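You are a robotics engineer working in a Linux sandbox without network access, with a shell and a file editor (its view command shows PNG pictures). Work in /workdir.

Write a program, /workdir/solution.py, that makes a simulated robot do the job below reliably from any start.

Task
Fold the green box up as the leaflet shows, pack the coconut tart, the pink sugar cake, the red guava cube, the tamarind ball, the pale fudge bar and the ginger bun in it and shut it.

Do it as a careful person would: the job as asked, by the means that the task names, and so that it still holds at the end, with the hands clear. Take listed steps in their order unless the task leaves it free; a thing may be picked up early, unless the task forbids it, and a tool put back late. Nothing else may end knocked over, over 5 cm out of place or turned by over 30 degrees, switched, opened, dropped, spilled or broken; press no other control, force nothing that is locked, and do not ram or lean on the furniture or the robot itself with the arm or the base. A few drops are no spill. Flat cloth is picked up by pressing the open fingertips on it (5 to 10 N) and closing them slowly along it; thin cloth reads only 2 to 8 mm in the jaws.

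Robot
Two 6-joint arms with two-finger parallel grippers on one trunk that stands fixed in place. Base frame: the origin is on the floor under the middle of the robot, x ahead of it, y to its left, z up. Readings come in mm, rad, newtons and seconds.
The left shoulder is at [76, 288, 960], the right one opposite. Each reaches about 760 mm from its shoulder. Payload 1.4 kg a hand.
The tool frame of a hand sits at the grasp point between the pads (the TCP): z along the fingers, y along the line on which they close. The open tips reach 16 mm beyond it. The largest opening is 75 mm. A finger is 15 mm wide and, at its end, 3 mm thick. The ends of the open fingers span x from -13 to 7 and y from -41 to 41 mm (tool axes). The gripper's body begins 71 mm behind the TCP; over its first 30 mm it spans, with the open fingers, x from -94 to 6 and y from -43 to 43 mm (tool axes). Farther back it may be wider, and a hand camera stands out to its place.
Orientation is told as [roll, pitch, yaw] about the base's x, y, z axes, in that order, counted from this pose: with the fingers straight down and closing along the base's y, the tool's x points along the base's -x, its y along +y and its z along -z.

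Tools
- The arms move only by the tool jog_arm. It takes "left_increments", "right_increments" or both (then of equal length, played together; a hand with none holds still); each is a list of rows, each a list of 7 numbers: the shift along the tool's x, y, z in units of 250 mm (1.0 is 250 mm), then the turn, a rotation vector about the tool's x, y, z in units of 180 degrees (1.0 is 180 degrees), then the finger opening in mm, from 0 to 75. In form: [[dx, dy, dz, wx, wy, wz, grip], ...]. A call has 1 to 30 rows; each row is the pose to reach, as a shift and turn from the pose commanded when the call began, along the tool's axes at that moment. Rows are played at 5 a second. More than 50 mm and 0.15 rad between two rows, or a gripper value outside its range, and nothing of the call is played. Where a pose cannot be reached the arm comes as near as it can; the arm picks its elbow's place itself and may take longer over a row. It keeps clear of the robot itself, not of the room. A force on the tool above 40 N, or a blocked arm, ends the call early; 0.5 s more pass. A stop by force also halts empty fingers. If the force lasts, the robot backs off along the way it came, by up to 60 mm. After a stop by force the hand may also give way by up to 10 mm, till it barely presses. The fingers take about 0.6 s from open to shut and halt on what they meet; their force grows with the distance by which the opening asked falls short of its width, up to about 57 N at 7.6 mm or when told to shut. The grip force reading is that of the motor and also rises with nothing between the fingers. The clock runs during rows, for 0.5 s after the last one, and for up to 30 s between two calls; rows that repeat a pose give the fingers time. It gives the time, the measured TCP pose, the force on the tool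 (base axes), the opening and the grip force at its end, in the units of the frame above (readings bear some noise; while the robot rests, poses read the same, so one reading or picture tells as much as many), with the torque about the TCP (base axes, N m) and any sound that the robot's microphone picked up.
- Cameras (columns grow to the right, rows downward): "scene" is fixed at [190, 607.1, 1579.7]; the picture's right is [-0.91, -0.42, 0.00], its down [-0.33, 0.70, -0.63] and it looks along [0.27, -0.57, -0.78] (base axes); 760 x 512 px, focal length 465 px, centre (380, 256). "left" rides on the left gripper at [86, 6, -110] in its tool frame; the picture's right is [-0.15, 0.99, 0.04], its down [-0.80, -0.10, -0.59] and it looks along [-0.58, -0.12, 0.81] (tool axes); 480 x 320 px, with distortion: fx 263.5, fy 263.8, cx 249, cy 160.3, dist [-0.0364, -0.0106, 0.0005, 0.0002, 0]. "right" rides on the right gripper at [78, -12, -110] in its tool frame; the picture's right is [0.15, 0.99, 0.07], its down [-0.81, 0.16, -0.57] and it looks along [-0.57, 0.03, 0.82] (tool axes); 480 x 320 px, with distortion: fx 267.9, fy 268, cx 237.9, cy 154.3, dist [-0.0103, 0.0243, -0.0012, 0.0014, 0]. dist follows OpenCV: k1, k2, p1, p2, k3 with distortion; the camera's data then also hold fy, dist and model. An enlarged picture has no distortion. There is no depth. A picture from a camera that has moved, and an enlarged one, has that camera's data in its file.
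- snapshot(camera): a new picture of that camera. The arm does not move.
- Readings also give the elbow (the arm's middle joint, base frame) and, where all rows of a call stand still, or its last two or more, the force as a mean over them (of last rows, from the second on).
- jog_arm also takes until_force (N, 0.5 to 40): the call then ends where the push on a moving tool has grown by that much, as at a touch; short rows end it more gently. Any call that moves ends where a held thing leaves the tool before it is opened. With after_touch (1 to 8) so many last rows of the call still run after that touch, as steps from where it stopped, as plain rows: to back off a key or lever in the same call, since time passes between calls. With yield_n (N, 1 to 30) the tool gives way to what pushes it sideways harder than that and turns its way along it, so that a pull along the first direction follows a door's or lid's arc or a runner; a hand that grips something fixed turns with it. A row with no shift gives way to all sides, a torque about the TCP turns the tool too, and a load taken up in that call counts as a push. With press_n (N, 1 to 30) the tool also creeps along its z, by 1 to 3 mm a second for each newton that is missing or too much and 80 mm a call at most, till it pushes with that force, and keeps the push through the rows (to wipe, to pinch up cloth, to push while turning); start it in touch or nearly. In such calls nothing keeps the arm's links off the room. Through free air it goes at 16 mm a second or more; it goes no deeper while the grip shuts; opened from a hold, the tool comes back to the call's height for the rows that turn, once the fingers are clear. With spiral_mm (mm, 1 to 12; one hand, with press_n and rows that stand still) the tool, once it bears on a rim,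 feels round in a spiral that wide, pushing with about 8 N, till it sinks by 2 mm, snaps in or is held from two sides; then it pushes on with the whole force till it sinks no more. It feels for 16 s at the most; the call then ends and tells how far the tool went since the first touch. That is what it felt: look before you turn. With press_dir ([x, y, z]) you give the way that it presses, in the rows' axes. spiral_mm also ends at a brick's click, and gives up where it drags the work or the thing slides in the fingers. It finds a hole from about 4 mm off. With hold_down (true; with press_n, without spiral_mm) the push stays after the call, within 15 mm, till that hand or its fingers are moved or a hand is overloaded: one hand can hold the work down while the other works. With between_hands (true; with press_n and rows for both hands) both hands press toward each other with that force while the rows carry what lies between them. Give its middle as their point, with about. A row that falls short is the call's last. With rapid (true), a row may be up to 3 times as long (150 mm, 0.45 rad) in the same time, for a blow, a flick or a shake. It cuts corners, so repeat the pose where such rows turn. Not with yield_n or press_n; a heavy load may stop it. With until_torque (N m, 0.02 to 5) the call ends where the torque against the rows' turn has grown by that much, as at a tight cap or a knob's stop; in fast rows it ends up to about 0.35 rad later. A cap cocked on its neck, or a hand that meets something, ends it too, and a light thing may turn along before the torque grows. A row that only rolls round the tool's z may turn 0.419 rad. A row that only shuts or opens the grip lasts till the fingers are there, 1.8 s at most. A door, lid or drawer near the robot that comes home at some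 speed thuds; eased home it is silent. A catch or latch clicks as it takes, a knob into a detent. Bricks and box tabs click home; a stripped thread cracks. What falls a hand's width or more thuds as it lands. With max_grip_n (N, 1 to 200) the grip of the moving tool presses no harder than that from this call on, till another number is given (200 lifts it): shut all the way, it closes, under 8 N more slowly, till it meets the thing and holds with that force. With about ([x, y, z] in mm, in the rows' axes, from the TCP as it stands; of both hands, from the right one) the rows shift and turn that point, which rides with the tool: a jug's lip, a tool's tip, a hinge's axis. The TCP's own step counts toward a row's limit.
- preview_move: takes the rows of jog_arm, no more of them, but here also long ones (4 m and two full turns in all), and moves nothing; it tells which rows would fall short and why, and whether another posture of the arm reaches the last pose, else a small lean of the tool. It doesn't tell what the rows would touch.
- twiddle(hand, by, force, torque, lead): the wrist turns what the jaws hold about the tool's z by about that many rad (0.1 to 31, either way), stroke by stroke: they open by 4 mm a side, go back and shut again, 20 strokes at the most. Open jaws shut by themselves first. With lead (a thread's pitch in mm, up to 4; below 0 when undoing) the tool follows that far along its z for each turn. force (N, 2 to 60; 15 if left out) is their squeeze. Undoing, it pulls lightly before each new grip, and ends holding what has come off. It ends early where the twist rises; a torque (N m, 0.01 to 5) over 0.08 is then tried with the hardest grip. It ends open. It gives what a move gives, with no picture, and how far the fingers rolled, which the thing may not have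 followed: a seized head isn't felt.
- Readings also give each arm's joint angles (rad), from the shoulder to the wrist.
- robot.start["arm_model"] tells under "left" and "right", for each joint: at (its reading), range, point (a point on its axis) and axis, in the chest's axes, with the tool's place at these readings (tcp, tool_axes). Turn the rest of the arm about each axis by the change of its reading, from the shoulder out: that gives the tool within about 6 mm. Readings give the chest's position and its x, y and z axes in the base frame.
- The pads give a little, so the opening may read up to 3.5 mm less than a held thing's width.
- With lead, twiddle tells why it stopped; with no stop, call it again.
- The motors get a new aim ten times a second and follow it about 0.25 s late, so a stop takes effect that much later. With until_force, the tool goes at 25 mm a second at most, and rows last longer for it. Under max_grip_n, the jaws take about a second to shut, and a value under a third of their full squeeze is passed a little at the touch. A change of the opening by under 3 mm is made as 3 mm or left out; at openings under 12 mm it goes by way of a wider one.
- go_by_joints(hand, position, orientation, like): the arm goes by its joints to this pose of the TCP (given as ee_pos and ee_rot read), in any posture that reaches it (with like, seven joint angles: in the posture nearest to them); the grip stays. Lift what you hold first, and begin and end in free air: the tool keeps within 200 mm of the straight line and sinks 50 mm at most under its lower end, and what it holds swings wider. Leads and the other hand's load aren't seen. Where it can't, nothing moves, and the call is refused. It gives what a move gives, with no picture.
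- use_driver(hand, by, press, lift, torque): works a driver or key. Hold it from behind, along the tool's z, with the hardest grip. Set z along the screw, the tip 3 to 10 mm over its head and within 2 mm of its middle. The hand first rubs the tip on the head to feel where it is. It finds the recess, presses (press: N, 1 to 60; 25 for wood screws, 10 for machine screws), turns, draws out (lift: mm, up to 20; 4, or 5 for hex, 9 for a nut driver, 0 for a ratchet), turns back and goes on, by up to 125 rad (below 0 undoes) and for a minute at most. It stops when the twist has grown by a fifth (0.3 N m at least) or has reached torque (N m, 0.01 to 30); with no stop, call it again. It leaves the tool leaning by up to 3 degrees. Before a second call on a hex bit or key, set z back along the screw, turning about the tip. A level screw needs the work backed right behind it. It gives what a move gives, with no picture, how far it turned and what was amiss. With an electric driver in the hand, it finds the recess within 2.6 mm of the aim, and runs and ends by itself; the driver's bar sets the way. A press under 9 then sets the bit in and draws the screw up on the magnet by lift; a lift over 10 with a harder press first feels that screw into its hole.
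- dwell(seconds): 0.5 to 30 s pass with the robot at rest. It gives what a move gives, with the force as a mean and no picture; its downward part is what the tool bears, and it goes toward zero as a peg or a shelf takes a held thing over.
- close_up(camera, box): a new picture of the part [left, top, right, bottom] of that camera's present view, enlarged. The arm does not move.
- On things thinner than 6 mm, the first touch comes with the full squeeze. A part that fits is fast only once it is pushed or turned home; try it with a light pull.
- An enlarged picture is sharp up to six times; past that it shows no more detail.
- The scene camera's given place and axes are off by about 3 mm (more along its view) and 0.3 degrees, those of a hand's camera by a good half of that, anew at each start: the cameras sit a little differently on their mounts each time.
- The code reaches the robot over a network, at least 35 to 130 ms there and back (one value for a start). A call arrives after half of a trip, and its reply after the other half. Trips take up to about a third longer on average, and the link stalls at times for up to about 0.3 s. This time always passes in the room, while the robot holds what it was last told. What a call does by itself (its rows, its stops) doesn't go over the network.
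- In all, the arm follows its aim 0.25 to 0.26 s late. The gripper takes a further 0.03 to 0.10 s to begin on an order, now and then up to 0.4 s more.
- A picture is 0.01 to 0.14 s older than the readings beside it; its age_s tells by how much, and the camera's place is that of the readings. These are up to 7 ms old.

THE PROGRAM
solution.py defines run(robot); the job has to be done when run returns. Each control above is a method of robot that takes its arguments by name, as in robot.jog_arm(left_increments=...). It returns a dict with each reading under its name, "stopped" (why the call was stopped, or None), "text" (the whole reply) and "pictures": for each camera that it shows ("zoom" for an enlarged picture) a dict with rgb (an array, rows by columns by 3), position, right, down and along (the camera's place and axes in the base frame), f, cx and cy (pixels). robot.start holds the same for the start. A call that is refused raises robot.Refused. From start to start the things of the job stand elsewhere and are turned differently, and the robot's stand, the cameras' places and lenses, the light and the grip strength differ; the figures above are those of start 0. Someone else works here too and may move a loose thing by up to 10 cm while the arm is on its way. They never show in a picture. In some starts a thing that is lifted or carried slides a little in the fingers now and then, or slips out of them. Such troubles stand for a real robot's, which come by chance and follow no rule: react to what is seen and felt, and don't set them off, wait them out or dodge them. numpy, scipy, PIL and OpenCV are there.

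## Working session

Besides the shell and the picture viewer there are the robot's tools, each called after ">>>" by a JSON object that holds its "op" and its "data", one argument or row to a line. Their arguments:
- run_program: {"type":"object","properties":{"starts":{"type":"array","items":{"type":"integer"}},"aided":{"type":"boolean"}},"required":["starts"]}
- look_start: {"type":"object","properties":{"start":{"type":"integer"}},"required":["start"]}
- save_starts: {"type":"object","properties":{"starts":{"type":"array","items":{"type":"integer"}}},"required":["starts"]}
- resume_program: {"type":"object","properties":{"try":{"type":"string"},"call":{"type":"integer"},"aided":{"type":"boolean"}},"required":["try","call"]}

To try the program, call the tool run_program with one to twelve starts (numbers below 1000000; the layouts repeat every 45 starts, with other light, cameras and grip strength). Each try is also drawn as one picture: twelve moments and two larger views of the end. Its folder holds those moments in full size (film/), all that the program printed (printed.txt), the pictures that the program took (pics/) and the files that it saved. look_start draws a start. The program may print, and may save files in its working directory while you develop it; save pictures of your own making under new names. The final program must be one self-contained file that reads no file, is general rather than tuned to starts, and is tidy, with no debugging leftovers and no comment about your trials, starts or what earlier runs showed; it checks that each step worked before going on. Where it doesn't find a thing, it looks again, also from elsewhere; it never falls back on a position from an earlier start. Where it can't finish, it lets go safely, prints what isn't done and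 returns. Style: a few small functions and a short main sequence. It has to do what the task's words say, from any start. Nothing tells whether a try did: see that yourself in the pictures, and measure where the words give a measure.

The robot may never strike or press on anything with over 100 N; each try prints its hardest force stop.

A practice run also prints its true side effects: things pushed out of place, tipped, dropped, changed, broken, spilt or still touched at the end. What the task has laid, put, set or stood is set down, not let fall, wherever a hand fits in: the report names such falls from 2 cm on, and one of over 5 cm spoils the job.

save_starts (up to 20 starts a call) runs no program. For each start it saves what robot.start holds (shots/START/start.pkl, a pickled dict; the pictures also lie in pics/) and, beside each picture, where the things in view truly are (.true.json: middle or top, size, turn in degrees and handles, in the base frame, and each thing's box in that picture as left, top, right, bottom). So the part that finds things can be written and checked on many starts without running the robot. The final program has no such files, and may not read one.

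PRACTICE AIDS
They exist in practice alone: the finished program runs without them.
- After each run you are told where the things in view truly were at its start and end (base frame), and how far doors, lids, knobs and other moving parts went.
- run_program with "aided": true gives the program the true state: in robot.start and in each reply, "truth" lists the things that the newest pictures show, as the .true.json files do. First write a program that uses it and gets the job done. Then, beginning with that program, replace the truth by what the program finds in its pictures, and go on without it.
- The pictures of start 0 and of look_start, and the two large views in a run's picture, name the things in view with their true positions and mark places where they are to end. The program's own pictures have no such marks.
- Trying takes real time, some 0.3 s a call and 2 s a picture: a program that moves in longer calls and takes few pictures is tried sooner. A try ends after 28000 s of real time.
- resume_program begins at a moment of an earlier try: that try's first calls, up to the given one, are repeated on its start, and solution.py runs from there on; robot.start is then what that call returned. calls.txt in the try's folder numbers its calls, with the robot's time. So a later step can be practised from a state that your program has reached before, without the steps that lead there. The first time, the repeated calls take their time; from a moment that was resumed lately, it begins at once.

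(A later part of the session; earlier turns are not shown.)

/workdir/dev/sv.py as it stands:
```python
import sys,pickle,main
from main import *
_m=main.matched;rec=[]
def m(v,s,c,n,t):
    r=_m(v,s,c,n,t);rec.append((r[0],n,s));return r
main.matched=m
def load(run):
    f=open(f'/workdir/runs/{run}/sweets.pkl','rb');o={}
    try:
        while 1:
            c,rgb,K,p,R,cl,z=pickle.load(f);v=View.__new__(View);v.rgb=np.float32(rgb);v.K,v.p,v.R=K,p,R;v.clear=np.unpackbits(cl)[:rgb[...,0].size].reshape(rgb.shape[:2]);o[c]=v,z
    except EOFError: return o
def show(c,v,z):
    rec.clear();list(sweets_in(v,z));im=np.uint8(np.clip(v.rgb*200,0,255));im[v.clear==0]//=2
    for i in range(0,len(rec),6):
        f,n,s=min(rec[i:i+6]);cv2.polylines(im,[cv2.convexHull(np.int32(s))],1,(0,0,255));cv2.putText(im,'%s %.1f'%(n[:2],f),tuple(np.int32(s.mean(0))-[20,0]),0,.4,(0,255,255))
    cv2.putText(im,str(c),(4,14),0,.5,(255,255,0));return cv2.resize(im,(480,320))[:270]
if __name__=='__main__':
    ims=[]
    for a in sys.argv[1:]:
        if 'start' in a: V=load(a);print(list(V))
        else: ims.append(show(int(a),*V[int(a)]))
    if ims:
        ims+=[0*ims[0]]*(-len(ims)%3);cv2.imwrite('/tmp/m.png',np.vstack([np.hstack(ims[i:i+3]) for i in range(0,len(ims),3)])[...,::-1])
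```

```bash
cd /workdir; for s in 25 70 65; do echo == $s; sed -n '/STEP pack/,$p' runs/161_start$s/log.txt | grep -vE ' look | in [0-9]' | sed -E "s/tray \[.*\('baki'/tray/; s/the commanded pose is no//" | cut -c1-150 | head -40; done; sed -n '/STEP shut/,$p' runs/156_start27/log.txt | cut -c1-150 | awk 'NR%2==0 || !/~/' | head -60
```

```text
== 25
99 STEP pack t 233.4 real 167
119 pick coco 1 coco [1. 1.] (1, array([ 0., -1.])) tilt 21 w 43.2
121 stop ['put:1390'] row 7 (right hand): the held thing left the tool;  [0.1, 0.5, -0.6] [4.1, 1.8, 0.4] 75.0 21.1
145 pick coco 1 coco [-3. -3.] (1, array([3., 1.])) tilt 21 w 40.1
176 pick red  1 red  [0. 1.] (1, array([ 7., -6.])) tilt 30 w 33.2
218 pick tama 1 tama [ 2. -0.] (0, array([ 6., -4.])) tilt 42 w 33.3
263 pick pink 0 pink [-5. -4.] (0, array([7., 5.])) tilt 33 w 29.4
323 tray, [702.0, -289.0, 747.0], -70.0)]
330 tray, [689.0, -289.0, 747.0], -70.0)]
352 pick pale 1 pale [-5. -4.] (0, array([22., 11.])) tilt None w 75.0
377 pick pale 1 pale [-6. -5.] (1, array([18., 10.])) tilt 48 w 24.9
427 tray, [689.0, -289.0, 747.0], -70.0)]
434 tray, [681.0, -289.0, 747.0], -70.0)]
458 pick ging 1 ging [-4. -2.] (1, array([-3., -2.])) tilt 48 w 38.5
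476 END real 688
== 70
98 STEP pack t 233.3 real 166
124 pick coco 0 coco [2. 1.] (0, array([-1., -1.])) tilt 21 w 43.5
150 pick red  1 red  [ 6. -1.] (1, array([-11.,  21.])) tilt None w 74.9
172 pick red  1 red  [ 6. -1.] (0, array([ 2., -7.])) tilt 30 w 32.3
203 pick tama 1 tama [ 1. -2.] (1, array([21., -3.])) tilt None w 74.9
229 pick tama 1 tama [ 3. -2.] (1, array([ 25., -21.])) tilt 48 w 33.0
266 pick pink 0 pink [-2. -1.] (0, array([5., 4.])) tilt 39 w 29.4
328 pick tama 0 ging [-114. -258.] (0, array([ 149., -122.])) tilt None w 74.9
384 tray, [702.0, -289.0, 747.0], -71.0)]
393 tray, [693.0, -289.0, 747.0], -70.0)]
412 pick pale 0 pale [-6. -2.] (0, array([30., 11.])) tilt None w 74.2
470 tray, [693.0, -289.0, 747.0], -70.0)]
478 tray, [688.0, -289.0, 747.0], -69.0)]
508 pick pale 0 pale [-6. -1.] (0, array([40., 19.])) tilt 48 w 24.3
567 tray, [688.0, -289.0, 747.0], -69.0)]
574 tray, [677.0, -290.0, 747.0], -70.0)]
591 pick ging 1 ging [-2. -2.] (0, array([17.,  2.])) tilt None w 74.9
612 pick ging 1 ging [-3. -2.] (0, array([18.,  2.])) tilt 48 w 38.4
630 END real 985
== 65
102 STEP pack t 229.1 real 163
121 pick ging 1 ging [-6. -4.] (0, array([ 0., -2.])) tilt 36 w 43.2
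150 pick tama 0 tama [-8. -5.] (0, array([ 2., -1.])) tilt 27 w 33.6
178 pick pale 1 pale [-6. -4.] (1, array([0., 1.])) tilt 15 w 25.5
213 pick red  0 red  [-8. -7.] (0, array([2., 5.])) tilt 27 w 28.7
238 pick pink 1 pink [-14.  -5.] (0, array([-14., -52.])) tilt None w 75.1
263 pick pink 1 pink [-11.  -5.] (0, array([-18., -53.])) tilt 48 w 39.4
295 pick coco 0 coco [-6. -8.] (0, array([-2.,  1.])) tilt 36 w 43.8
312 END real 468
824 STEP shut t 1626.9 real 2259
828   pinch w 2.1 e [-0. -1.  1.] f [0. 0. 0.]
834 look [421. 209.  66.] err [5.2 4.6 0.6] sup 0.71 {'near wing': (50, 46), 'far wing': (53, 49)} 
842 ~ l 96 118 125 r -125 97 129 f -3 -0 0 a 57 27 49 50 95 d 2 1 -6
848 ~ l 118 104 127 r -147 79 125 f 0 0 0 a nan 29 49 50 95 d 5 -0 -6
852 look [424. 213.  60.] err [ 0.3 -0.3 -0.3] sup 0.84 {'back': (48, 48), 'lid': (27, 26), 'near wing': (48, 49), 'far wing': (49, 50)} 
855 look [423. 220.  60.] err [-0.7  6.3  0. ] sup 0.65 {'lid': (34, 26), 'near wing': (45, 49)} 
860   pinch w 2.1 e [ 0. -1.  1.] f [0. 0. 0.]
866 look [424. 210.  66.] err [1.7 5.7 0.4] sup 0.73 {'back': (42, 48), 'lid': (32, 26)} 
877 ~ l 74 117 127 r -102 106 135 f -5 -0 0 a 62 29 49 51 95 d 5 -2 -4
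884 look [430. 213.  62.] err [ 1.  -0.8 -0.4] sup 0.86 {'back': (47, 48), 'lid': (27, 26), 'near wing': (48, 49), 'far wing': (49, 51)} 
887 look [429. 220.  62.] err [ 0.7  6.3 -0.2] sup 0.65 {'lid': (38, 26), 'near wing': (46, 49)} 
893   pinch w 2.1 e [ 1. -1.  0.] f [0. 0. 0.]
899 look [426. 211.  66.] err [4.  5.8 0.4] sup 0.58 {'back': (42, 47), 'lid': (38, 26)} 
906 ~ l 115 100 125 r -113 96 127 f -3 -0 0 a nan 26 68 68 95 d -5 1 -1
912 ~ l 97 72 127 r -97 64 129 f -6 -0 0 a nan 28 96 94 95 d -4 -4 -4
918 ~ l 98 28 109 r -96 17 110 f -7 -0 -0 a nan 41 94 96 95 d -3 -24 -3
924 ~ l 96 -3 78 r -99 -18 76 f -8 -0 -1 a nan 58 91 96 95 d 1 -24 -3
930 ~ l 97 -12 62 r -98 -29 64 f -8 -1 -1 a nan 61 94 91 95 d 5 -20 -5
938 look [441. 209.  60.] err [ 0.  -0.8  0. ] sup 0.88 {'back': (77, 78), 'lid': (64, 61), 'flap': (89, 95), 'near wing': (87, 86)} 
941 look [440. 217.  60.] err [-0.7  7.6  0.1] sup 0.73 {'back': (78, 78), 'lid': (62, 61), 'near wing': (87, 86), 'far wing': (87, 87)} 
942 !! shut: the lid is not shut
948 look [441. 209.  60.] err [ 0.1 -0.9  0. ] sup 0.87 {'back': (77, 78), 'lid': (64, 61), 'flap': (89, 95), 'near wing': (87, 86), 'far back ear': (
951 look [439. 218.  60.] err [-1.2  8.6  0.1] sup 0.72 {'back': (77, 78), 'lid': (62, 61), 'near wing': (87, 86), 'far back ear': (85, 90), 'far wing
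957 ~ l 5 -44 86 f 0 0 -1 a 90 64 86 87 95 d -7 -5 -0
963 ~ l 6 -27 67 f 0 0 -1 a 89 72 86 87 111 d -6 4 1
969 ~ l 6 -26 62 f 0 1 -5 a 85 79 86 87 112 d -7 6 1
975 ~ l 7 -25 59 f 0 3 -7 a 85 80 87 87 112 d -7 6 1
981 ~ l 6 -25 58 f 0 4 -7 a 85 80 87 87 112 d -6 8 1
987 ~ l 6 -27 60 f 1 1 -7 a 85 82 87 87 111 d -8 26 1
993 ~ l 6 -28 60 f 2 -2 -7 a 86 80 87 87 111 d -8 26 1
999 ~ l 8 -42 49 f 2 -3 -7 a 91 86 87 87 96 d -3 16 1
999   follow w 70.1 e [14. -2. -6.] f [ 3. -0. -7.]
1001 ~ l 10 -41 41 f 0 0 -10 a 90 92 87 87 96 d -3 17 1
1007 look [424. 223.  61.] err [ 1.2 -0.6 -0.5] sup 0.76 {'back': (91, 90), 'lid': (93, 92), 'near wing': (87, 87), 'far back ear': (85, 90)} 
1010 look [422. 230.  61.] err [-0.3  6.5 -0.3] sup 0.78 {'back': (91, 90), 'lid': (91, 92), 'near wing': (72, 87), 'far back ear': (85, 90), 'far win
1011 END real 2657
```

```bash
cd /workdir; sed -n '103,160p' runs/161_start25/calls.txt | tr '\n' ';'; ls runs/161_start25/at*.pkl | tr '\n' ' '; sed -n '/STEP pack/,$p' runs/161_start25/log.txt | head -12 | cut -c1-150; cd dev; python3 sv.py 161_start25 | cut -c1-100
```

```text
103 241.7 s jog_arm;104 243.8 s jog_arm;105 244.0 s snapshot;106 245.4 s jog_arm;107 245.5 s snapshot;108 247.7 s jog_arm;109 247.8 s snapshot;110 251.0 s jog_arm;111 252.7 s jog_arm;112 253.7 s jog_arm;113 253.8 s snapshot;114 255.4 s jog_arm;115 257.1 s jog_arm;116 258.2 s jog_arm;117 260.0 s jog_arm;118 261.3 s jog_arm;119 262.3 s jog_arm;120 264.6 s jog_arm;121 267.2 s jog_arm;122 268.7 s jog_arm;123 270.1 s jog_arm;124 271.5 s jog_arm;125 272.4 s go_by_joints;126 275.2 s jog_arm;127 276.1 s go_by_joints;128 279.7 s jog_arm;129 279.8 s snapshot;130 283.6 s jog_arm;131 285.9 s jog_arm;132 286.0 s snapshot;133 287.4 s jog_arm;134 287.5 s snapshot;135 289.4 s jog_arm;136 289.6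 s snapshot;137 293.0 s jog_arm;138 294.6 s jog_arm;139 294.8 s snapshot;140 296.2 s jog_arm;141 297.2 s jog_arm;142 298.9 s jog_arm;143 300.7 s jog_arm;144 302.4 s jog_arm;145 303.5 s jog_arm;146 305.7 s jog_arm;147 309.2 s jog_arm;148 311.0 s jog_arm;149 312.6 s jog_arm;150 314.1 s jog_arm;151 315.8 s jog_arm;152 317.5 s jog_arm;153 318.5 s jog_arm;154 319.9 s jog_arm;155 321.6 s jog_arm;156 322.4 s jog_arm;157 326.0 s jog_arm;158 329.7 s jog_arm;159 329.8 s snapshot;160 333.5 s jog_arm;runs/161_start25/at102.pkl runs/161_start25/at129.pkl runs/161_start25/at159.pkl runs/161_start25/at191.pkl runs/161_start25/at233.pkl runs/161_start25/at278.pkl runs/161_start25/at333.pkl runs/161_start25/at355.pkl runs/161_start25/at394.pkl runs/161_start25/at437.pkl runs/161_start25/at475.pkl runs/161_start25/at85.pkl runs/161_start25/at92.pkl runs/161_start25/at99.pkl 99 STEP pack t 233.4 real 167
102 look [404. 179. 171.] err [ 0.5 -0.2 -0.2] sup 0.88 {} 
103 in 0 0
119 pick coco 1 coco [1. 1.] (1, array([ 0., -1.])) tilt 21 w 43.2
121 stop ['put:1390'] row 7 (right hand): the held thing left the tool; the commanded pose is no [0.1, 0.5, -0.6] [4.1, 1.8, 0.4] 75.0 21.1
129 look [404. 180. 170.] err [ 0.   0.7 -0.7] sup 0.89 {} 
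130 in 0 0
145 pick coco 1 coco [-3. -3.] (1, array([3., 1.])) tilt 21 w 40.1
159 look [404. 179. 170.] err [ 0.  -0.4 -0.8] sup 0.86 {} 
160 in 1 773
176 pick red  1 red  [0. 1.] (1, array([ 7., -6.])) tilt 30 w 33.2
191 look [405. 180. 170.] err [-0.3 -0.7 -0.5] sup 0.88 {} 
[105, 107, 109, 113, 132, 134, 136, 139, 162, 164, 166, 168, 171, 194, 196, 198, 200, 202, 204, 206,
```

```bash
cd /workdir; cat > solution.py <<'E'
def run(robot):
    for i in range(6):
        r=robot.snapshot(camera='right')
        print(r['t'],r['right_ee_pos'],r['right_gripper_width'],r['right_grasp_force'],[(t['centre'],t['tilt']) for t in r['truth'] if 'tart' in t['name']])
        robot.dwell(seconds=0.5)
E
```

```text
(no output)
```

>>> {"op": "resume_program", "data": {
  "try": "161_start25",
  "call": 120,
  "aided": true
}}

```text
start 25: the program crashed; ended at 265 s after 1 calls; force stops 0; side effects: sweet tart is still touched; picture: runs/162_start25/film.png
truly, at the start (base frame, mm): green box middle [474.0, 180.0, 744.0], turned 169.0 degrees; coconut tart middle [628.0, -275.0, 756.0], turned 164.0 degrees; green box inside top [474.0, 178.0, 746.0], turned 169.0 degrees; pink sugar cake middle [677.0, -253.0, 757.0], turned -150.0 degrees; red guava cube middle [664.0, -331.0, 759.0], turned 156.0 degrees; tamarind ball middle [716.0, -348.0, 761.0], turned -3.0 degrees; pale fudge bar middle [746.0, -207.0, 758.0], turned -140.0 degrees; ginger bun middle [768.0, -294.0, 758.0], turned -48.0 degrees; green box right lid wing middle [319.0, 2.0, 744.0], turned to 0.0 degrees (shut 90.0, open 0.0); green box right back ear middle [329.0, 104.0, 744.0], turned to 0.0 degrees (shut 90.0, open 0.0); green box lid middle [435.0, -18.0, 744.0],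 turned to 0.0 degrees (shut 90.0, open 0.0); green box right side middle [348.0, 204.0, 744.0], turned to 0.0 degrees (shut 90.0, open 0.0); green box back wall middle [454.0, 78.0, 744.0], turned to -0.0 degrees (shut 90.0, open 0.0); green box lid flap middle [417.0, -110.0, 744.0], turned to 0.0 degrees (shut 90.0, open 0.0); green box right front ear middle [369.0, 308.0, 744.0], turned to 0.0 degrees (shut 90.0, open 0.0); green box left lid wing middle [551.0, -43.0, 744.0], turned to 0.0 degrees (shut 90.0, open 0.0)
truly, at the end (base frame, mm): green box middle [402.0, 175.0, 745.0], turned 171.0 degrees; coconut tart middle [616.0, -276.0, 816.0], turned 165.0 degrees; green box inside top [402.0, 173.0, 746.0], turned 171.0 degrees; pink sugar cake middle [677.0, -253.0, 757.0], turned -150.0 degrees; red guava cube middle [664.0, -331.0, 759.0], turned 156.0 degrees; tamarind ball middle [716.0, -348.0, 761.0], turned -3.0 degrees; pale fudge bar middle [746.0, -207.0, 758.0], turned -140.0 degrees; ginger bun middle [768.0, -294.0, 758.0], turned -48.0 degrees; baking tray middle [702.0, -289.0, 747.0], turned -70.0 degrees; green box left lid wing middle [486.0, -45.0, 745.0], turned to 0.0 degrees (shut 90.0, open 0.0); green box lid flap middle [355.0, -116.0, 744.0], turned to 0.0 degrees (shut 90.0, open 0.0); green box right front ear middle [293.0, 300.0, 745.0], turned to 0.1 degrees (shut 90.0, open 0.0); green box inner wall middle [427.0, 326.0, 745.0], turned to -0.0 degrees (shut 90.0, open 0.0); green box left back ear middle [512.0, 53.0, 745.0], turned to 0.1 degrees (shut 90.0, open 0.0); green box wall top middle [423.0, 302.0, 745.0], turned to 0.0 degrees (shut 90.0, open 0.0); green box lid middle [370.0, -24.0, 745.0], turned to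 -0.0 degrees (shut 90.0, open 0.0)
truly, parts that move: green box right lid wing turns from 90 (shut) to 0 (open) degrees: 0 at the start, 0 to 0 on the way, 0 at the end; green box right back ear turns from 90 (shut) to 0 (open) degrees: 0 at the start, 0 to 0.1 on the way, 0.1 at the end; green box lid turns from 90 (shut) to 0 (open) degrees: 0 at the start, 0 to 0 on the way, -0 at the end; green box right side turns from 90 (shut) to 0 (open) degrees: 0 at the start, 0 to 0 on the way, 0 at the end; green box back wall turns from 90 (shut) to 0 (open) degrees: -0 at the start, -0 to -0 on the way, 0 at the end; green box lid flap turns from 90 (shut) to 0 (open) degrees: 0 at the start, 0 to 0 on the way, 0 at the end; green box right front ear turns from 90 (shut) to 0 (open) degrees: 0 at the start, 0 to 0.1 on the way, 0.1 at the end; green box left lid wing turns from 90 (shut) to 0 (open) degrees: 0 at the start, 0 to 0 on the way, 0 at the end
Traceback (most recent call last):
  File "solution.py", line 4, in run
    print(r['t'],r['right_ee_pos'],r['right_gripper_width'],r['right_grasp_force'],[(t['centre'],t['tilt']) for t in r['truth'] if 'tart' in t['name']])
          ~^^^^^
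KeyError: 't'
```

>>> {"op": "resume_program", "data": {
  "try": "161_start25",
  "call": 123,
  "aided": true
}}

```text
start 25: the program crashed; ended at 270 s after 1 calls; force stops 0; side effects: sweet tart was dropped, not set down; coconut tart was let fall 5 cm into its place; picture: runs/163_start25/film.png
truly, at the start (base frame, mm): green box middle [474.0, 180.0, 744.0], turned 169.0 degrees; coconut tart middle [628.0, -275.0, 756.0], turned 164.0 degrees; green box inside top [474.0, 178.0, 746.0], turned 169.0 degrees; pink sugar cake middle [677.0, -253.0, 757.0], turned -150.0 degrees; red guava cube middle [664.0, -331.0, 759.0], turned 156.0 degrees; tamarind ball middle [716.0, -348.0, 761.0], turned -3.0 degrees; pale fudge bar middle [746.0, -207.0, 758.0], turned -140.0 degrees; ginger bun middle [768.0, -294.0, 758.0], turned -48.0 degrees; green box right lid wing middle [319.0, 2.0, 744.0], turned to 0.0 degrees (shut 90.0, open 0.0); green box right back ear middle [329.0, 104.0, 744.0], turned to 0.0 degrees (shut 90.0, open 0.0); green box lid middle [435.0, -18.0, 744.0], turned to 0.0 degrees (shut 90.0, open 0.0); green box right side middle [348.0, 204.0, 744.0], turned to 0.0 degrees (shut 90.0, open 0.0); green box back wall middle [454.0, 78.0, 744.0], turned to -0.0 degrees (shut 90.0, open 0.0); green box lid flap middle [417.0, -110.0, 744.0], turned to 0.0 degrees (shut 90.0, open 0.0); green box right front ear middle [369.0, 308.0, 744.0], turned to 0.0 degrees (shut 90.0, open 0.0); green box left lid wing middle [551.0, -43.0, 744.0], turned to 0.0 degrees (shut 90.0, open 0.0)
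truly, at the end (base frame, mm): green box middle [402.0, 175.0, 745.0], turned 171.0 degrees; coconut tart middle [611.0, -157.0, 753.0], turned -152.0 degrees; green box inside top [402.0, 173.0, 746.0], turned 171.0 degrees; pink sugar cake middle [677.0, -253.0, 757.0], turned -150.0 degrees; pale fudge bar middle [746.0, -207.0, 758.0], turned -140.0 degrees; ginger bun middle [768.0, -294.0, 758.0], turned -48.0 degrees; green box left lid wing middle [486.0, -45.0, 745.0], turned to 0.0 degrees (shut 90.0, open 0.0); green box left back ear middle [512.0, 53.0, 745.0], turned to 0.1 degrees (shut 90.0, open 0.0); green box lid flap middle [355.0, -116.0, 744.0], turned to 0.0 degrees (shut 90.0, open 0.0); green box lid middle [370.0, -24.0, 745.0], turned to -0.0 degrees (shut 90.0, open 0.0); baking tray middle [702.0, -289.0, 747.0], turned -70.0 degrees; green box back wall middle [386.0, 73.0, 745.0], turned to 0.0 degrees (shut 90.0, open 0.0); green box left side middle [529.0, 155.0, 745.0], turned to 0.0 degrees (shut 90.0, open 0.0); green box inner wall middle [427.0, 326.0, 745.0], turned to -0.0 degrees (shut 90.0, open 0.0); green box right lid wing middle [253.0, -7.0, 745.0], turned to 0.0 degrees (shut 90.0, open 0.0); green box wall top middle [423.0, 302.0, 745.0], turned to 0.0 degrees (shut 90.0, open 0.0)
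truly, parts that move: green box right lid wing turns from 90 (shut) to 0 (open) degrees: 0 at the start, 0 to 0 on the way, 0 at the end; green box right back ear turns from 90 (shut) to 0 (open) degrees: 0 at the start, 0 to 0 on the way, 0 at the end; green box lid turns from 90 (shut) to 0 (open) degrees: 0 at the start, 0 to 0 on the way, -0 at the end; green box right side turns from 90 (shut) to 0 (open) degrees: 0 at the start, 0 to 0 on the way, 0 at the end; green box back wall turns from 90 (shut) to 0 (open) degrees: -0 at the start, -0 to -0 on the way, 0 at the end; green box lid flap turns from 90 (shut) to 0 (open) degrees: 0 at the start, 0 to 0 on the way, 0 at the end; green box right front ear turns from 90 (shut) to 0 (open) degrees: 0 at the start, 0 to 0 on the way, 0 at the end; green box left lid wing turns from 90 (shut) to 0 (open) degrees: 0 at the start, 0 to 0 on the way, 0 at the end
Traceback (most recent call last):
  File "solution.py", line 4, in run
    print(r['t'],r['right_ee_pos'],r['right_gripper_width'],r['right_grasp_force'],[(t['centre'],t['tilt']) for t in r['truth'] if 'tart' in t['name']])
          ~^^^^^
KeyError: 't'
```

```bash
cd /workdir; cat > solution.py <<'E'
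def run(robot):
    r=robot.start
    print(r['t'],r['right_ee_pos'],r['right_ee_rot'],r['right_force'],r['right_gripper_width'],r['right_grasp_force'],[(t['centre'],t['tilt'],t['size']) for t in robot.snapshot(camera='right')['truth'] if 'tart' in t['name']])
E
```

```text
(no output)
```

>>> {"op": "resume_program", "data": {
  "try": "161_start25",
  "call": 143,
  "aided": true
}}

```text
start 25: the program ran to its end; ended at 301 s after 1 calls; force stops 0; side effects: sweet tart is still touched; sweet tart was dropped, not set down; coconut tart was let fall 5 cm into its place; picture: runs/164_start25/film.png
truly, at the start (base frame, mm): green box middle [474.0, 180.0, 744.0], turned 169.0 degrees; coconut tart middle [628.0, -275.0, 756.0], turned 164.0 degrees; green box inside top [474.0, 178.0, 746.0], turned 169.0 degrees; pink sugar cake middle [677.0, -253.0, 757.0], turned -150.0 degrees; red guava cube middle [664.0, -331.0, 759.0], turned 156.0 degrees; tamarind ball middle [716.0, -348.0, 761.0], turned -3.0 degrees; pale fudge bar middle [746.0, -207.0, 758.0], turned -140.0 degrees; ginger bun middle [768.0, -294.0, 758.0], turned -48.0 degrees; green box right lid wing middle [319.0, 2.0, 744.0], turned to 0.0 degrees (shut 90.0, open 0.0); green box right back ear middle [329.0, 104.0, 744.0], turned to 0.0 degrees (shut 90.0, open 0.0); green box lid middle [435.0, -18.0, 744.0], turned to 0.0 degrees (shut 90.0, open 0.0); green box right side middle [348.0, 204.0, 744.0], turned to 0.0 degrees (shut 90.0, open 0.0); green box back wall middle [454.0, 78.0, 744.0], turned to -0.0 degrees (shut 90.0, open 0.0); green box lid flap middle [417.0, -110.0, 744.0], turned to 0.0 degrees (shut 90.0, open 0.0); green box right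 front ear middle [369.0, 308.0, 744.0], turned to 0.0 degrees (shut 90.0, open 0.0); green box left lid wing middle [551.0, -43.0, 744.0], turned to 0.0 degrees (shut 90.0, open 0.0)
truly, at the end (base frame, mm): green box middle [402.0, 175.0, 745.0], turned 171.0 degrees; coconut tart middle [611.0, -156.0, 753.0], turned -151.0 degrees; green box inside top [402.0, 173.0, 746.0], turned 171.0 degrees; pink sugar cake middle [677.0, -253.0, 757.0], turned -150.0 degrees; pale fudge bar middle [746.0, -207.0, 758.0], turned -140.0 degrees; ginger bun middle [768.0, -294.0, 758.0], turned -48.0 degrees; green box left lid wing middle [486.0, -45.0, 745.0], turned to 0.0 degrees (shut 90.0, open 0.0); baking tray middle [702.0, -289.0, 747.0], turned -70.0 degrees; green box left back ear middle [512.0, 53.0, 745.0], turned to 0.1 degrees (shut 90.0, open 0.0); green box lid flap middle [355.0, -116.0, 744.0], turned to 0.0 degrees (shut 90.0, open 0.0); green box lid middle [370.0, -24.0, 745.0], turned to -0.0 degrees (shut 90.0, open 0.0); green box back wall middle [386.0, 73.0, 745.0], turned to 0.0 degrees (shut 90.0, open 0.0); green box left side middle [529.0, 155.0, 745.0], turned to 0.0 degrees (shut 90.0, open 0.0); green box inner wall middle [427.0, 326.0, 745.0], turned to -0.0 degrees (shut 90.0, open 0.0); green box wall top middle [423.0, 302.0, 745.0], turned to 0.0 degrees (shut 90.0, open 0.0); leaflet middle [804.0, 146.0, 876.0], turned -94.0 degrees
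truly, parts that move: green box right lid wing turns from 90 (shut) to 0 (open) degrees: 0 at the start, 0 to 0 on the way, 0 at the end; green box right back ear turns from 90 (shut) to 0 (open) degrees: 0 at the start, 0 to 0.1 on the way, 0.1 at the end; green box lid turns from 90 (shut) to 0 (open) degrees: 0 at the start, 0 to 0 on the way, -0 at the end; green box right side turns from 90 (shut) to 0 (open) degrees: 0 at the start, 0 to 0 on the way, 0 at the end; green box back wall turns from 90 (shut) to 0 (open) degrees: -0 at the start, -0 to -0 on the way, 0 at the end; green box lid flap turns from 90 (shut) to 0 (open) degrees: 0 at the start, 0 to 0 on the way, 0 at the end; green box right front ear turns from 90 (shut) to 0 (open) degrees: 0 at the start, 0 to 0 on the way, 0 at the end; green box left lid wing turns from 90 (shut) to 0 (open) degrees: 0 at the start, 0 to 0 on the way, 0 at the end
300.7 [605.5, -159.1, 764.0] [-0.024, -0.349, 0.284] [0.9, 0.4, -1.0] 46.6 0.0 [([611.0, -156.0, 753.0], 0, [46.0, 46.0, 19.0])]
```

>>> {"op": "resume_program", "data": {
  "try": "161_start25",
  "call": 146,
  "aided": true
}}

```text
start 25: the program ran to its end; ended at 306 s after 1 calls; force stops 0; side effects: sweet tart is still touched; sweet tart was dropped, not set down; coconut tart was let fall 5 cm into its place; picture: runs/165_start25/film.png
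truly, at the start (base frame, mm): green box middle [474.0, 180.0, 744.0], turned 169.0 degrees; coconut tart middle [628.0, -275.0, 756.0], turned 164.0 degrees; green box inside top [474.0, 178.0, 746.0], turned 169.0 degrees; pink sugar cake middle [677.0, -253.0, 757.0], turned -150.0 degrees; red guava cube middle [664.0, -331.0, 759.0], turned 156.0 degrees; tamarind ball middle [716.0, -348.0, 761.0], turned -3.0 degrees; pale fudge bar middle [746.0, -207.0, 758.0], turned -140.0 degrees; ginger bun middle [768.0, -294.0, 758.0], turned -48.0 degrees; green box right lid wing middle [319.0, 2.0, 744.0], turned to 0.0 degrees (shut 90.0, open 0.0); green box right back ear middle [329.0, 104.0, 744.0], turned to 0.0 degrees (shut 90.0, open 0.0); green box lid middle [435.0, -18.0, 744.0], turned to 0.0 degrees (shut 90.0, open 0.0); green box right side middle [348.0, 204.0, 744.0], turned to 0.0 degrees (shut 90.0, open 0.0); green box back wall middle [454.0, 78.0, 744.0], turned to -0.0 degrees (shut 90.0, open 0.0); green box lid flap middle [417.0, -110.0, 744.0], turned to 0.0 degrees (shut 90.0, open 0.0); green box right front ear middle [369.0, 308.0, 744.0], turned to 0.0 degrees (shut 90.0, open 0.0); green box left lid wing middle [551.0, -43.0, 744.0], turned to 0.0 degrees (shut 90.0, open 0.0)
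truly, at the end (base frame, mm): green box middle [402.0, 175.0, 745.0], turned 171.0 degrees; coconut tart middle [598.0, -159.0, 810.0], turned -151.0 degrees; green box inside top [402.0, 173.0, 746.0], turned 171.0 degrees; pink sugar cake middle [677.0, -253.0, 757.0], turned -150.0 degrees; tamarind ball middle [716.0, -348.0, 761.0], turned -3.0 degrees; pale fudge bar middle [746.0, -207.0, 758.0], turned -140.0 degrees; ginger bun middle [768.0, -294.0, 758.0], turned -48.0 degrees; green box left lid wing middle [486.0, -45.0, 745.0], turned to 0.0 degrees (shut 90.0, open 0.0); baking tray middle [702.0, -289.0, 747.0], turned -70.0 degrees; green box left back ear middle [512.0, 53.0, 745.0], turned to 0.1 degrees (shut 90.0, open 0.0); green box lid flap middle [355.0, -116.0, 744.0], turned to 0.0 degrees (shut 90.0, open 0.0); green box lid middle [370.0, -24.0, 745.0], turned to -0.0 degrees (shut 90.0, open 0.0); green box back wall middle [386.0, 73.0, 745.0], turned to 0.0 degrees (shut 90.0, open 0.0); green box left side middle [529.0, 155.0, 745.0], turned to 0.0 degrees (shut 90.0, open 0.0); green box inner wall middle [427.0, 326.0, 745.0], turned to -0.0 degrees (shut 90.0, open 0.0); green box wall top middle [423.0, 302.0, 745.0], turned to 0.0 degrees (shut 90.0, open 0.0)
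truly, parts that move: green box right lid wing turns from 90 (shut) to 0 (open) degrees: 0 at the start, 0 to 0 on the way, 0 at the end; green box right back ear turns from 90 (shut) to 0 (open) degrees: 0 at the start, 0 to 0 on the way, 0 at the end; green box lid turns from 90 (shut) to 0 (open) degrees: 0 at the start, 0 to 0 on the way, -0 at the end; green box right side turns from 90 (shut) to 0 (open) degrees: 0 at the start, 0 to 0 on the way, 0 at the end; green box back wall turns from 90 (shut) to 0 (open) degrees: -0 at the start, -0 to -0 on the way, 0 at the end; green box lid flap turns from 90 (shut) to 0 (open) degrees: 0 at the start, 0 to 0 on the way, 0 at the end; green box right front ear turns from 90 (shut) to 0 (open) degrees: 0 at the start, 0 to 0 on the way, 0 at the end; green box left lid wing turns from 90 (shut) to 0 (open) degrees: 0 at the start, 0 to 0 on the way, 0 at the end
305.7 [592.8, -162.5, 823.1] [-0.021, -0.32, 0.282] [1.5, 0.7, -4.8] 40.1 2.7 [([598.0, -159.0, 810.0], 2, [46.0, 46.0, 19.0])]
```

>>> {"op": "resume_program", "data": {
  "try": "161_start25",
  "call": 156,
  "aided": true
}}

```text
start 25: the program ran to its end; ended at 321 s after 1 calls; force stops 0; side effects: sweet tart was dropped, not set down; coconut tart was let fall 7 cm into its place; picture: runs/166_start25/film.png
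truly, at the start (base frame, mm): green box middle [474.0, 180.0, 744.0], turned 169.0 degrees; coconut tart middle [628.0, -275.0, 756.0], turned 164.0 degrees; green box inside top [474.0, 178.0, 746.0], turned 169.0 degrees; pink sugar cake middle [677.0, -253.0, 757.0], turned -150.0 degrees; red guava cube middle [664.0, -331.0, 759.0], turned 156.0 degrees; tamarind ball middle [716.0, -348.0, 761.0], turned -3.0 degrees; pale fudge bar middle [746.0, -207.0, 758.0], turned -140.0 degrees; ginger bun middle [768.0, -294.0, 758.0], turned -48.0 degrees; green box right lid wing middle [319.0, 2.0, 744.0], turned to 0.0 degrees (shut 90.0, open 0.0); green box right back ear middle [329.0, 104.0, 744.0], turned to 0.0 degrees (shut 90.0, open 0.0); green box lid middle [435.0, -18.0, 744.0], turned to 0.0 degrees (shut 90.0, open 0.0); green box right side middle [348.0, 204.0, 744.0], turned to 0.0 degrees (shut 90.0, open 0.0); green box back wall middle [454.0, 78.0, 744.0], turned to -0.0 degrees (shut 90.0, open 0.0); green box lid flap middle [417.0, -110.0, 744.0], turned to 0.0 degrees (shut 90.0, open 0.0); green box right front ear middle [369.0, 308.0, 744.0], turned to 0.0 degrees (shut 90.0, open 0.0); green box left lid wing middle [551.0, -43.0, 744.0], turned to 0.0 degrees (shut 90.0, open 0.0)
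truly, at the end (base frame, mm): green box middle [402.0, 175.0, 744.0], turned 171.0 degrees; coconut tart middle [319.0, 124.0, 756.0], turned -105.0 degrees; green box inside top [402.0, 173.0, 746.0], turned 171.0 degrees; pink sugar cake middle [677.0, -253.0, 757.0], turned -150.0 degrees; red guava cube middle [664.0, -331.0, 759.0], turned 156.0 degrees; tamarind ball middle [716.0, -348.0, 761.0], turned -3.0 degrees; pale fudge bar middle [746.0, -207.0, 758.0], turned -140.0 degrees; ginger bun middle [768.0, -294.0, 758.0], turned -48.0 degrees; green box right back ear middle [259.0, 94.0, 745.0], turned to 0.1 degrees (shut 90.0, open 0.0); green box right side middle [276.0, 195.0, 745.0], turned to 0.0 degrees (shut 90.0, open 0.0); green box back wall middle [386.0, 73.0, 745.0], turned to 0.0 degrees (shut 90.0, open 0.0); green box right lid wing middle [253.0, -8.0, 745.0], turned to 0.0 degrees (shut 90.0, open 0.0); green box lid middle [370.0, -24.0, 745.0], turned to -0.0 degrees (shut 90.0, open 0.0); green box right front ear middle [293.0, 299.0, 745.0], turned to 0.1 degrees (shut 90.0, open 0.0); green box front wall middle [419.0, 277.0, 745.0], turned to 0.0 degrees (shut 90.0, open 0.0); green box wall top middle [423.0, 301.0, 745.0], turned to 0.0 degrees (shut 90.0, open 0.0)
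truly, parts that move: green box right lid wing turns from 90 (shut) to 0 (open) degrees: 0 at the start, 0 to 0 on the way, 0 at the end; green box right back ear turns from 90 (shut) to 0 (open) degrees: 0 at the start, 0 to 0.1 on the way, 0.1 at the end; green box lid turns from 90 (shut) to 0 (open) degrees: 0 at the start, 0 to 0 on the way, -0 at the end; green box right side turns from 90 (shut) to 0 (open) degrees: 0 at the start, 0 to 0 on the way, 0 at the end; green box back wall turns from 90 (shut) to 0 (open) degrees: -0 at the start, -0 to -0 on the way, 0 at the end; green box lid flap turns from 90 (shut) to 0 (open) degrees: 0 at the start, 0 to 0 on the way, 0 at the end; green box right front ear turns from 90 (shut) to 0 (open) degrees: 0 at the start, 0 to 0.1 on the way, 0.1 at the end; green box left lid wing turns from 90 (shut) to 0 (open) degrees: 0 at the start, 0 to 0 on the way, 0 at the end
320.6 [329.8, 132.9, 851.9] [-0.019, -0.333, 1.045] [0.9, 0.6, -3.9] 74.5 0.1 [([319.0, 124.0, 756.0], 0, [46.0, 46.0, 19.0])]
```

```bash
cd /workdir; grep -h 'name' runs/159_start23/log.txt runs/159_start26/log.txt; python3 - <<'E'
import json,glob
for s in 23,26:
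    print({t['name'][:4]:t['size'] for g in glob.glob(f'/workdir/shots/{s}/pics/*.true.json') for t in json.load(open(g))['things'] if 'box' not in t['name']})
E
ls runs/161_start25/pics | grep png | tr '\n' ' ' | cut -c1-1800; cat dev/pm.py
```

```text
54 [{'name': 'coconut tart', 'size': [43.0, 43.0, 21.0], 'tilt': 0}]
62 [{'name': 'pink sugar cake', 'size': [38.0, 32.0, 22.0], 'tilt': 0}]
71 [{'name': 'red guava cube', 'size': [36.0, 34.0, 27.0], 'tilt': 0}]
84 [{'name': 'tamarind ball', 'size': [33.0, 33.0, 27.0], 'tilt': 1}]
100 [{'name': 'pale fudge bar', 'size': [46.0, 26.0, 20.0], 'tilt': 0}]
124 [{'name': 'ginger bun', 'size': [44.0, 44.0, 21.0], 'tilt': 0}]
54 [{'name': 'coconut tart', 'size': [44.0, 44.0, 20.0], 'tilt': 0}]
74 [{'name': 'pink sugar cake', 'size': [39.0, 33.0, 22.0], 'tilt': 0}]
98 [{'name': 'red guava cube', 'size': [35.0, 32.0, 25.0], 'tilt': 0}]
122 [{'name': 'tamarind ball', 'size': [34.0, 34.0, 27.0], 'tilt': 0}]
140 [{'name': 'pale fudge bar', 'size': [43.0, 24.0, 21.0], 'tilt': 0}]
164 [{'name': 'ginger bun', 'size': [44.0, 44.0, 23.0], 'tilt': 0}]
{'coco': [43.0, 43.0, 21.0], 'pink': [38.0, 32.0, 22.0], 'red ': [36.0, 34.0, 27.0], 'tama': [33.0, 33.0, 27.0], 'pale': [46.0, 26.0, 20.0], 'ging': [44.0, 44.0, 21.0]}
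{'coco': [44.0, 44.0, 20.0], 'pink': [39.0, 33.0, 22.0], 'red ': [35.0, 32.0, 25.0], 'tama': [34.0, 34.0, 27.0], 'pale': [43.0, 24.0, 21.0], 'ging': [44.0, 44.0, 23.0]}
000_left.png 000_right.png 000_scene.png 004_scene.png 010_right.png 013_right.png 016_right.png 018_right.png 021_right.png 023_right.png 026_right.png 028_right.png 032_right.png 034_right.png 037_right.png 039_right.png 042_right.png 044_right.png 047_right.png 049_right.png 052_right.png 057_left.png 059_left.png 062_left.png 064_left.png 067_left.png 069_left.png 072_left.png 074_left.png 077_left.png 079_left.png 082_left.png 084_left.png 087_left.png 089_left.png 093_left.png 097_left.png 099_left.png 102_left.png 105_scene.png 108_left.png 117_left.png 125_left.png 128_left.png 132_right.png 134_right.png 136_right.png 140_right.png 158_left.png 162_right.png 164_right.png 166_right.png 169_right.png 191_left.png 195_right.png 197_right.png 199_right.png 201_right.png 204_right.png 226_left.png 229_right.png 231_right.png 233_right.png 235_right.png 238_right.png 240_right.png 242_right.png 245_right.png 271_left.png 274_right.png 276_right.png 278_right.png 280_right.png 282_right.png 285_right.png 287_right.png 289_right.png 292_right.png 319_left.png 322_right.png 324_right.png 326_right.png 328_right.png 330_right.png 332_right.png 334_right.png 336_right.png 338_right.png 341_right.png 343_right.png 345_right.png 347_right.png 349_right.png 351_right.png 353_right.png 355_right.png 357_right.png 360_scene.png 361_zoom.png 363_right.png 365_right.png 366_right.png 372_right.png 373_right.png 376_left.png 380_right.png 382_right.png 384_right.png 386_right.png 388_right.png 390_right.png 392_right.png 396_right.png 399_left.png 403_right.png 405_right.png 407_right.png 409_right.png 412_right.png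 440_left.png 443_right.png 445_right.png 447_right.png 450_right.png 452_right.png 454_right.png 456_right.png 458_right.png 460_right.png 462_right.png 464_right.pn
# pm.py RUN_startS cols width n1 n2 ...
import sys,glob,cv2,numpy as np
cols,w=int(sys.argv[2]),int(sys.argv[3]);ims=[]
for n in sys.argv[4:]:
    f=glob.glob(f'/workdir/runs/{sys.argv[1]}/pics/{int(n):03d}_*.png')[0]
    im=cv2.resize((255*(cv2.imread(f)/255.)**.7).astype(np.uint8),(w,w*2//3),interpolation=cv2.INTER_AREA);cv2.putText(im,n,(3,14),0,.5,(0,0,255),1);ims.append(im)
while len(ims)%cols: ims.append(ims[0]*0)
cv2.imwrite('/tmp/m.png',np.vstack([np.hstack(ims[i:i+cols]) for i in range(0,len(ims),cols)]))
```

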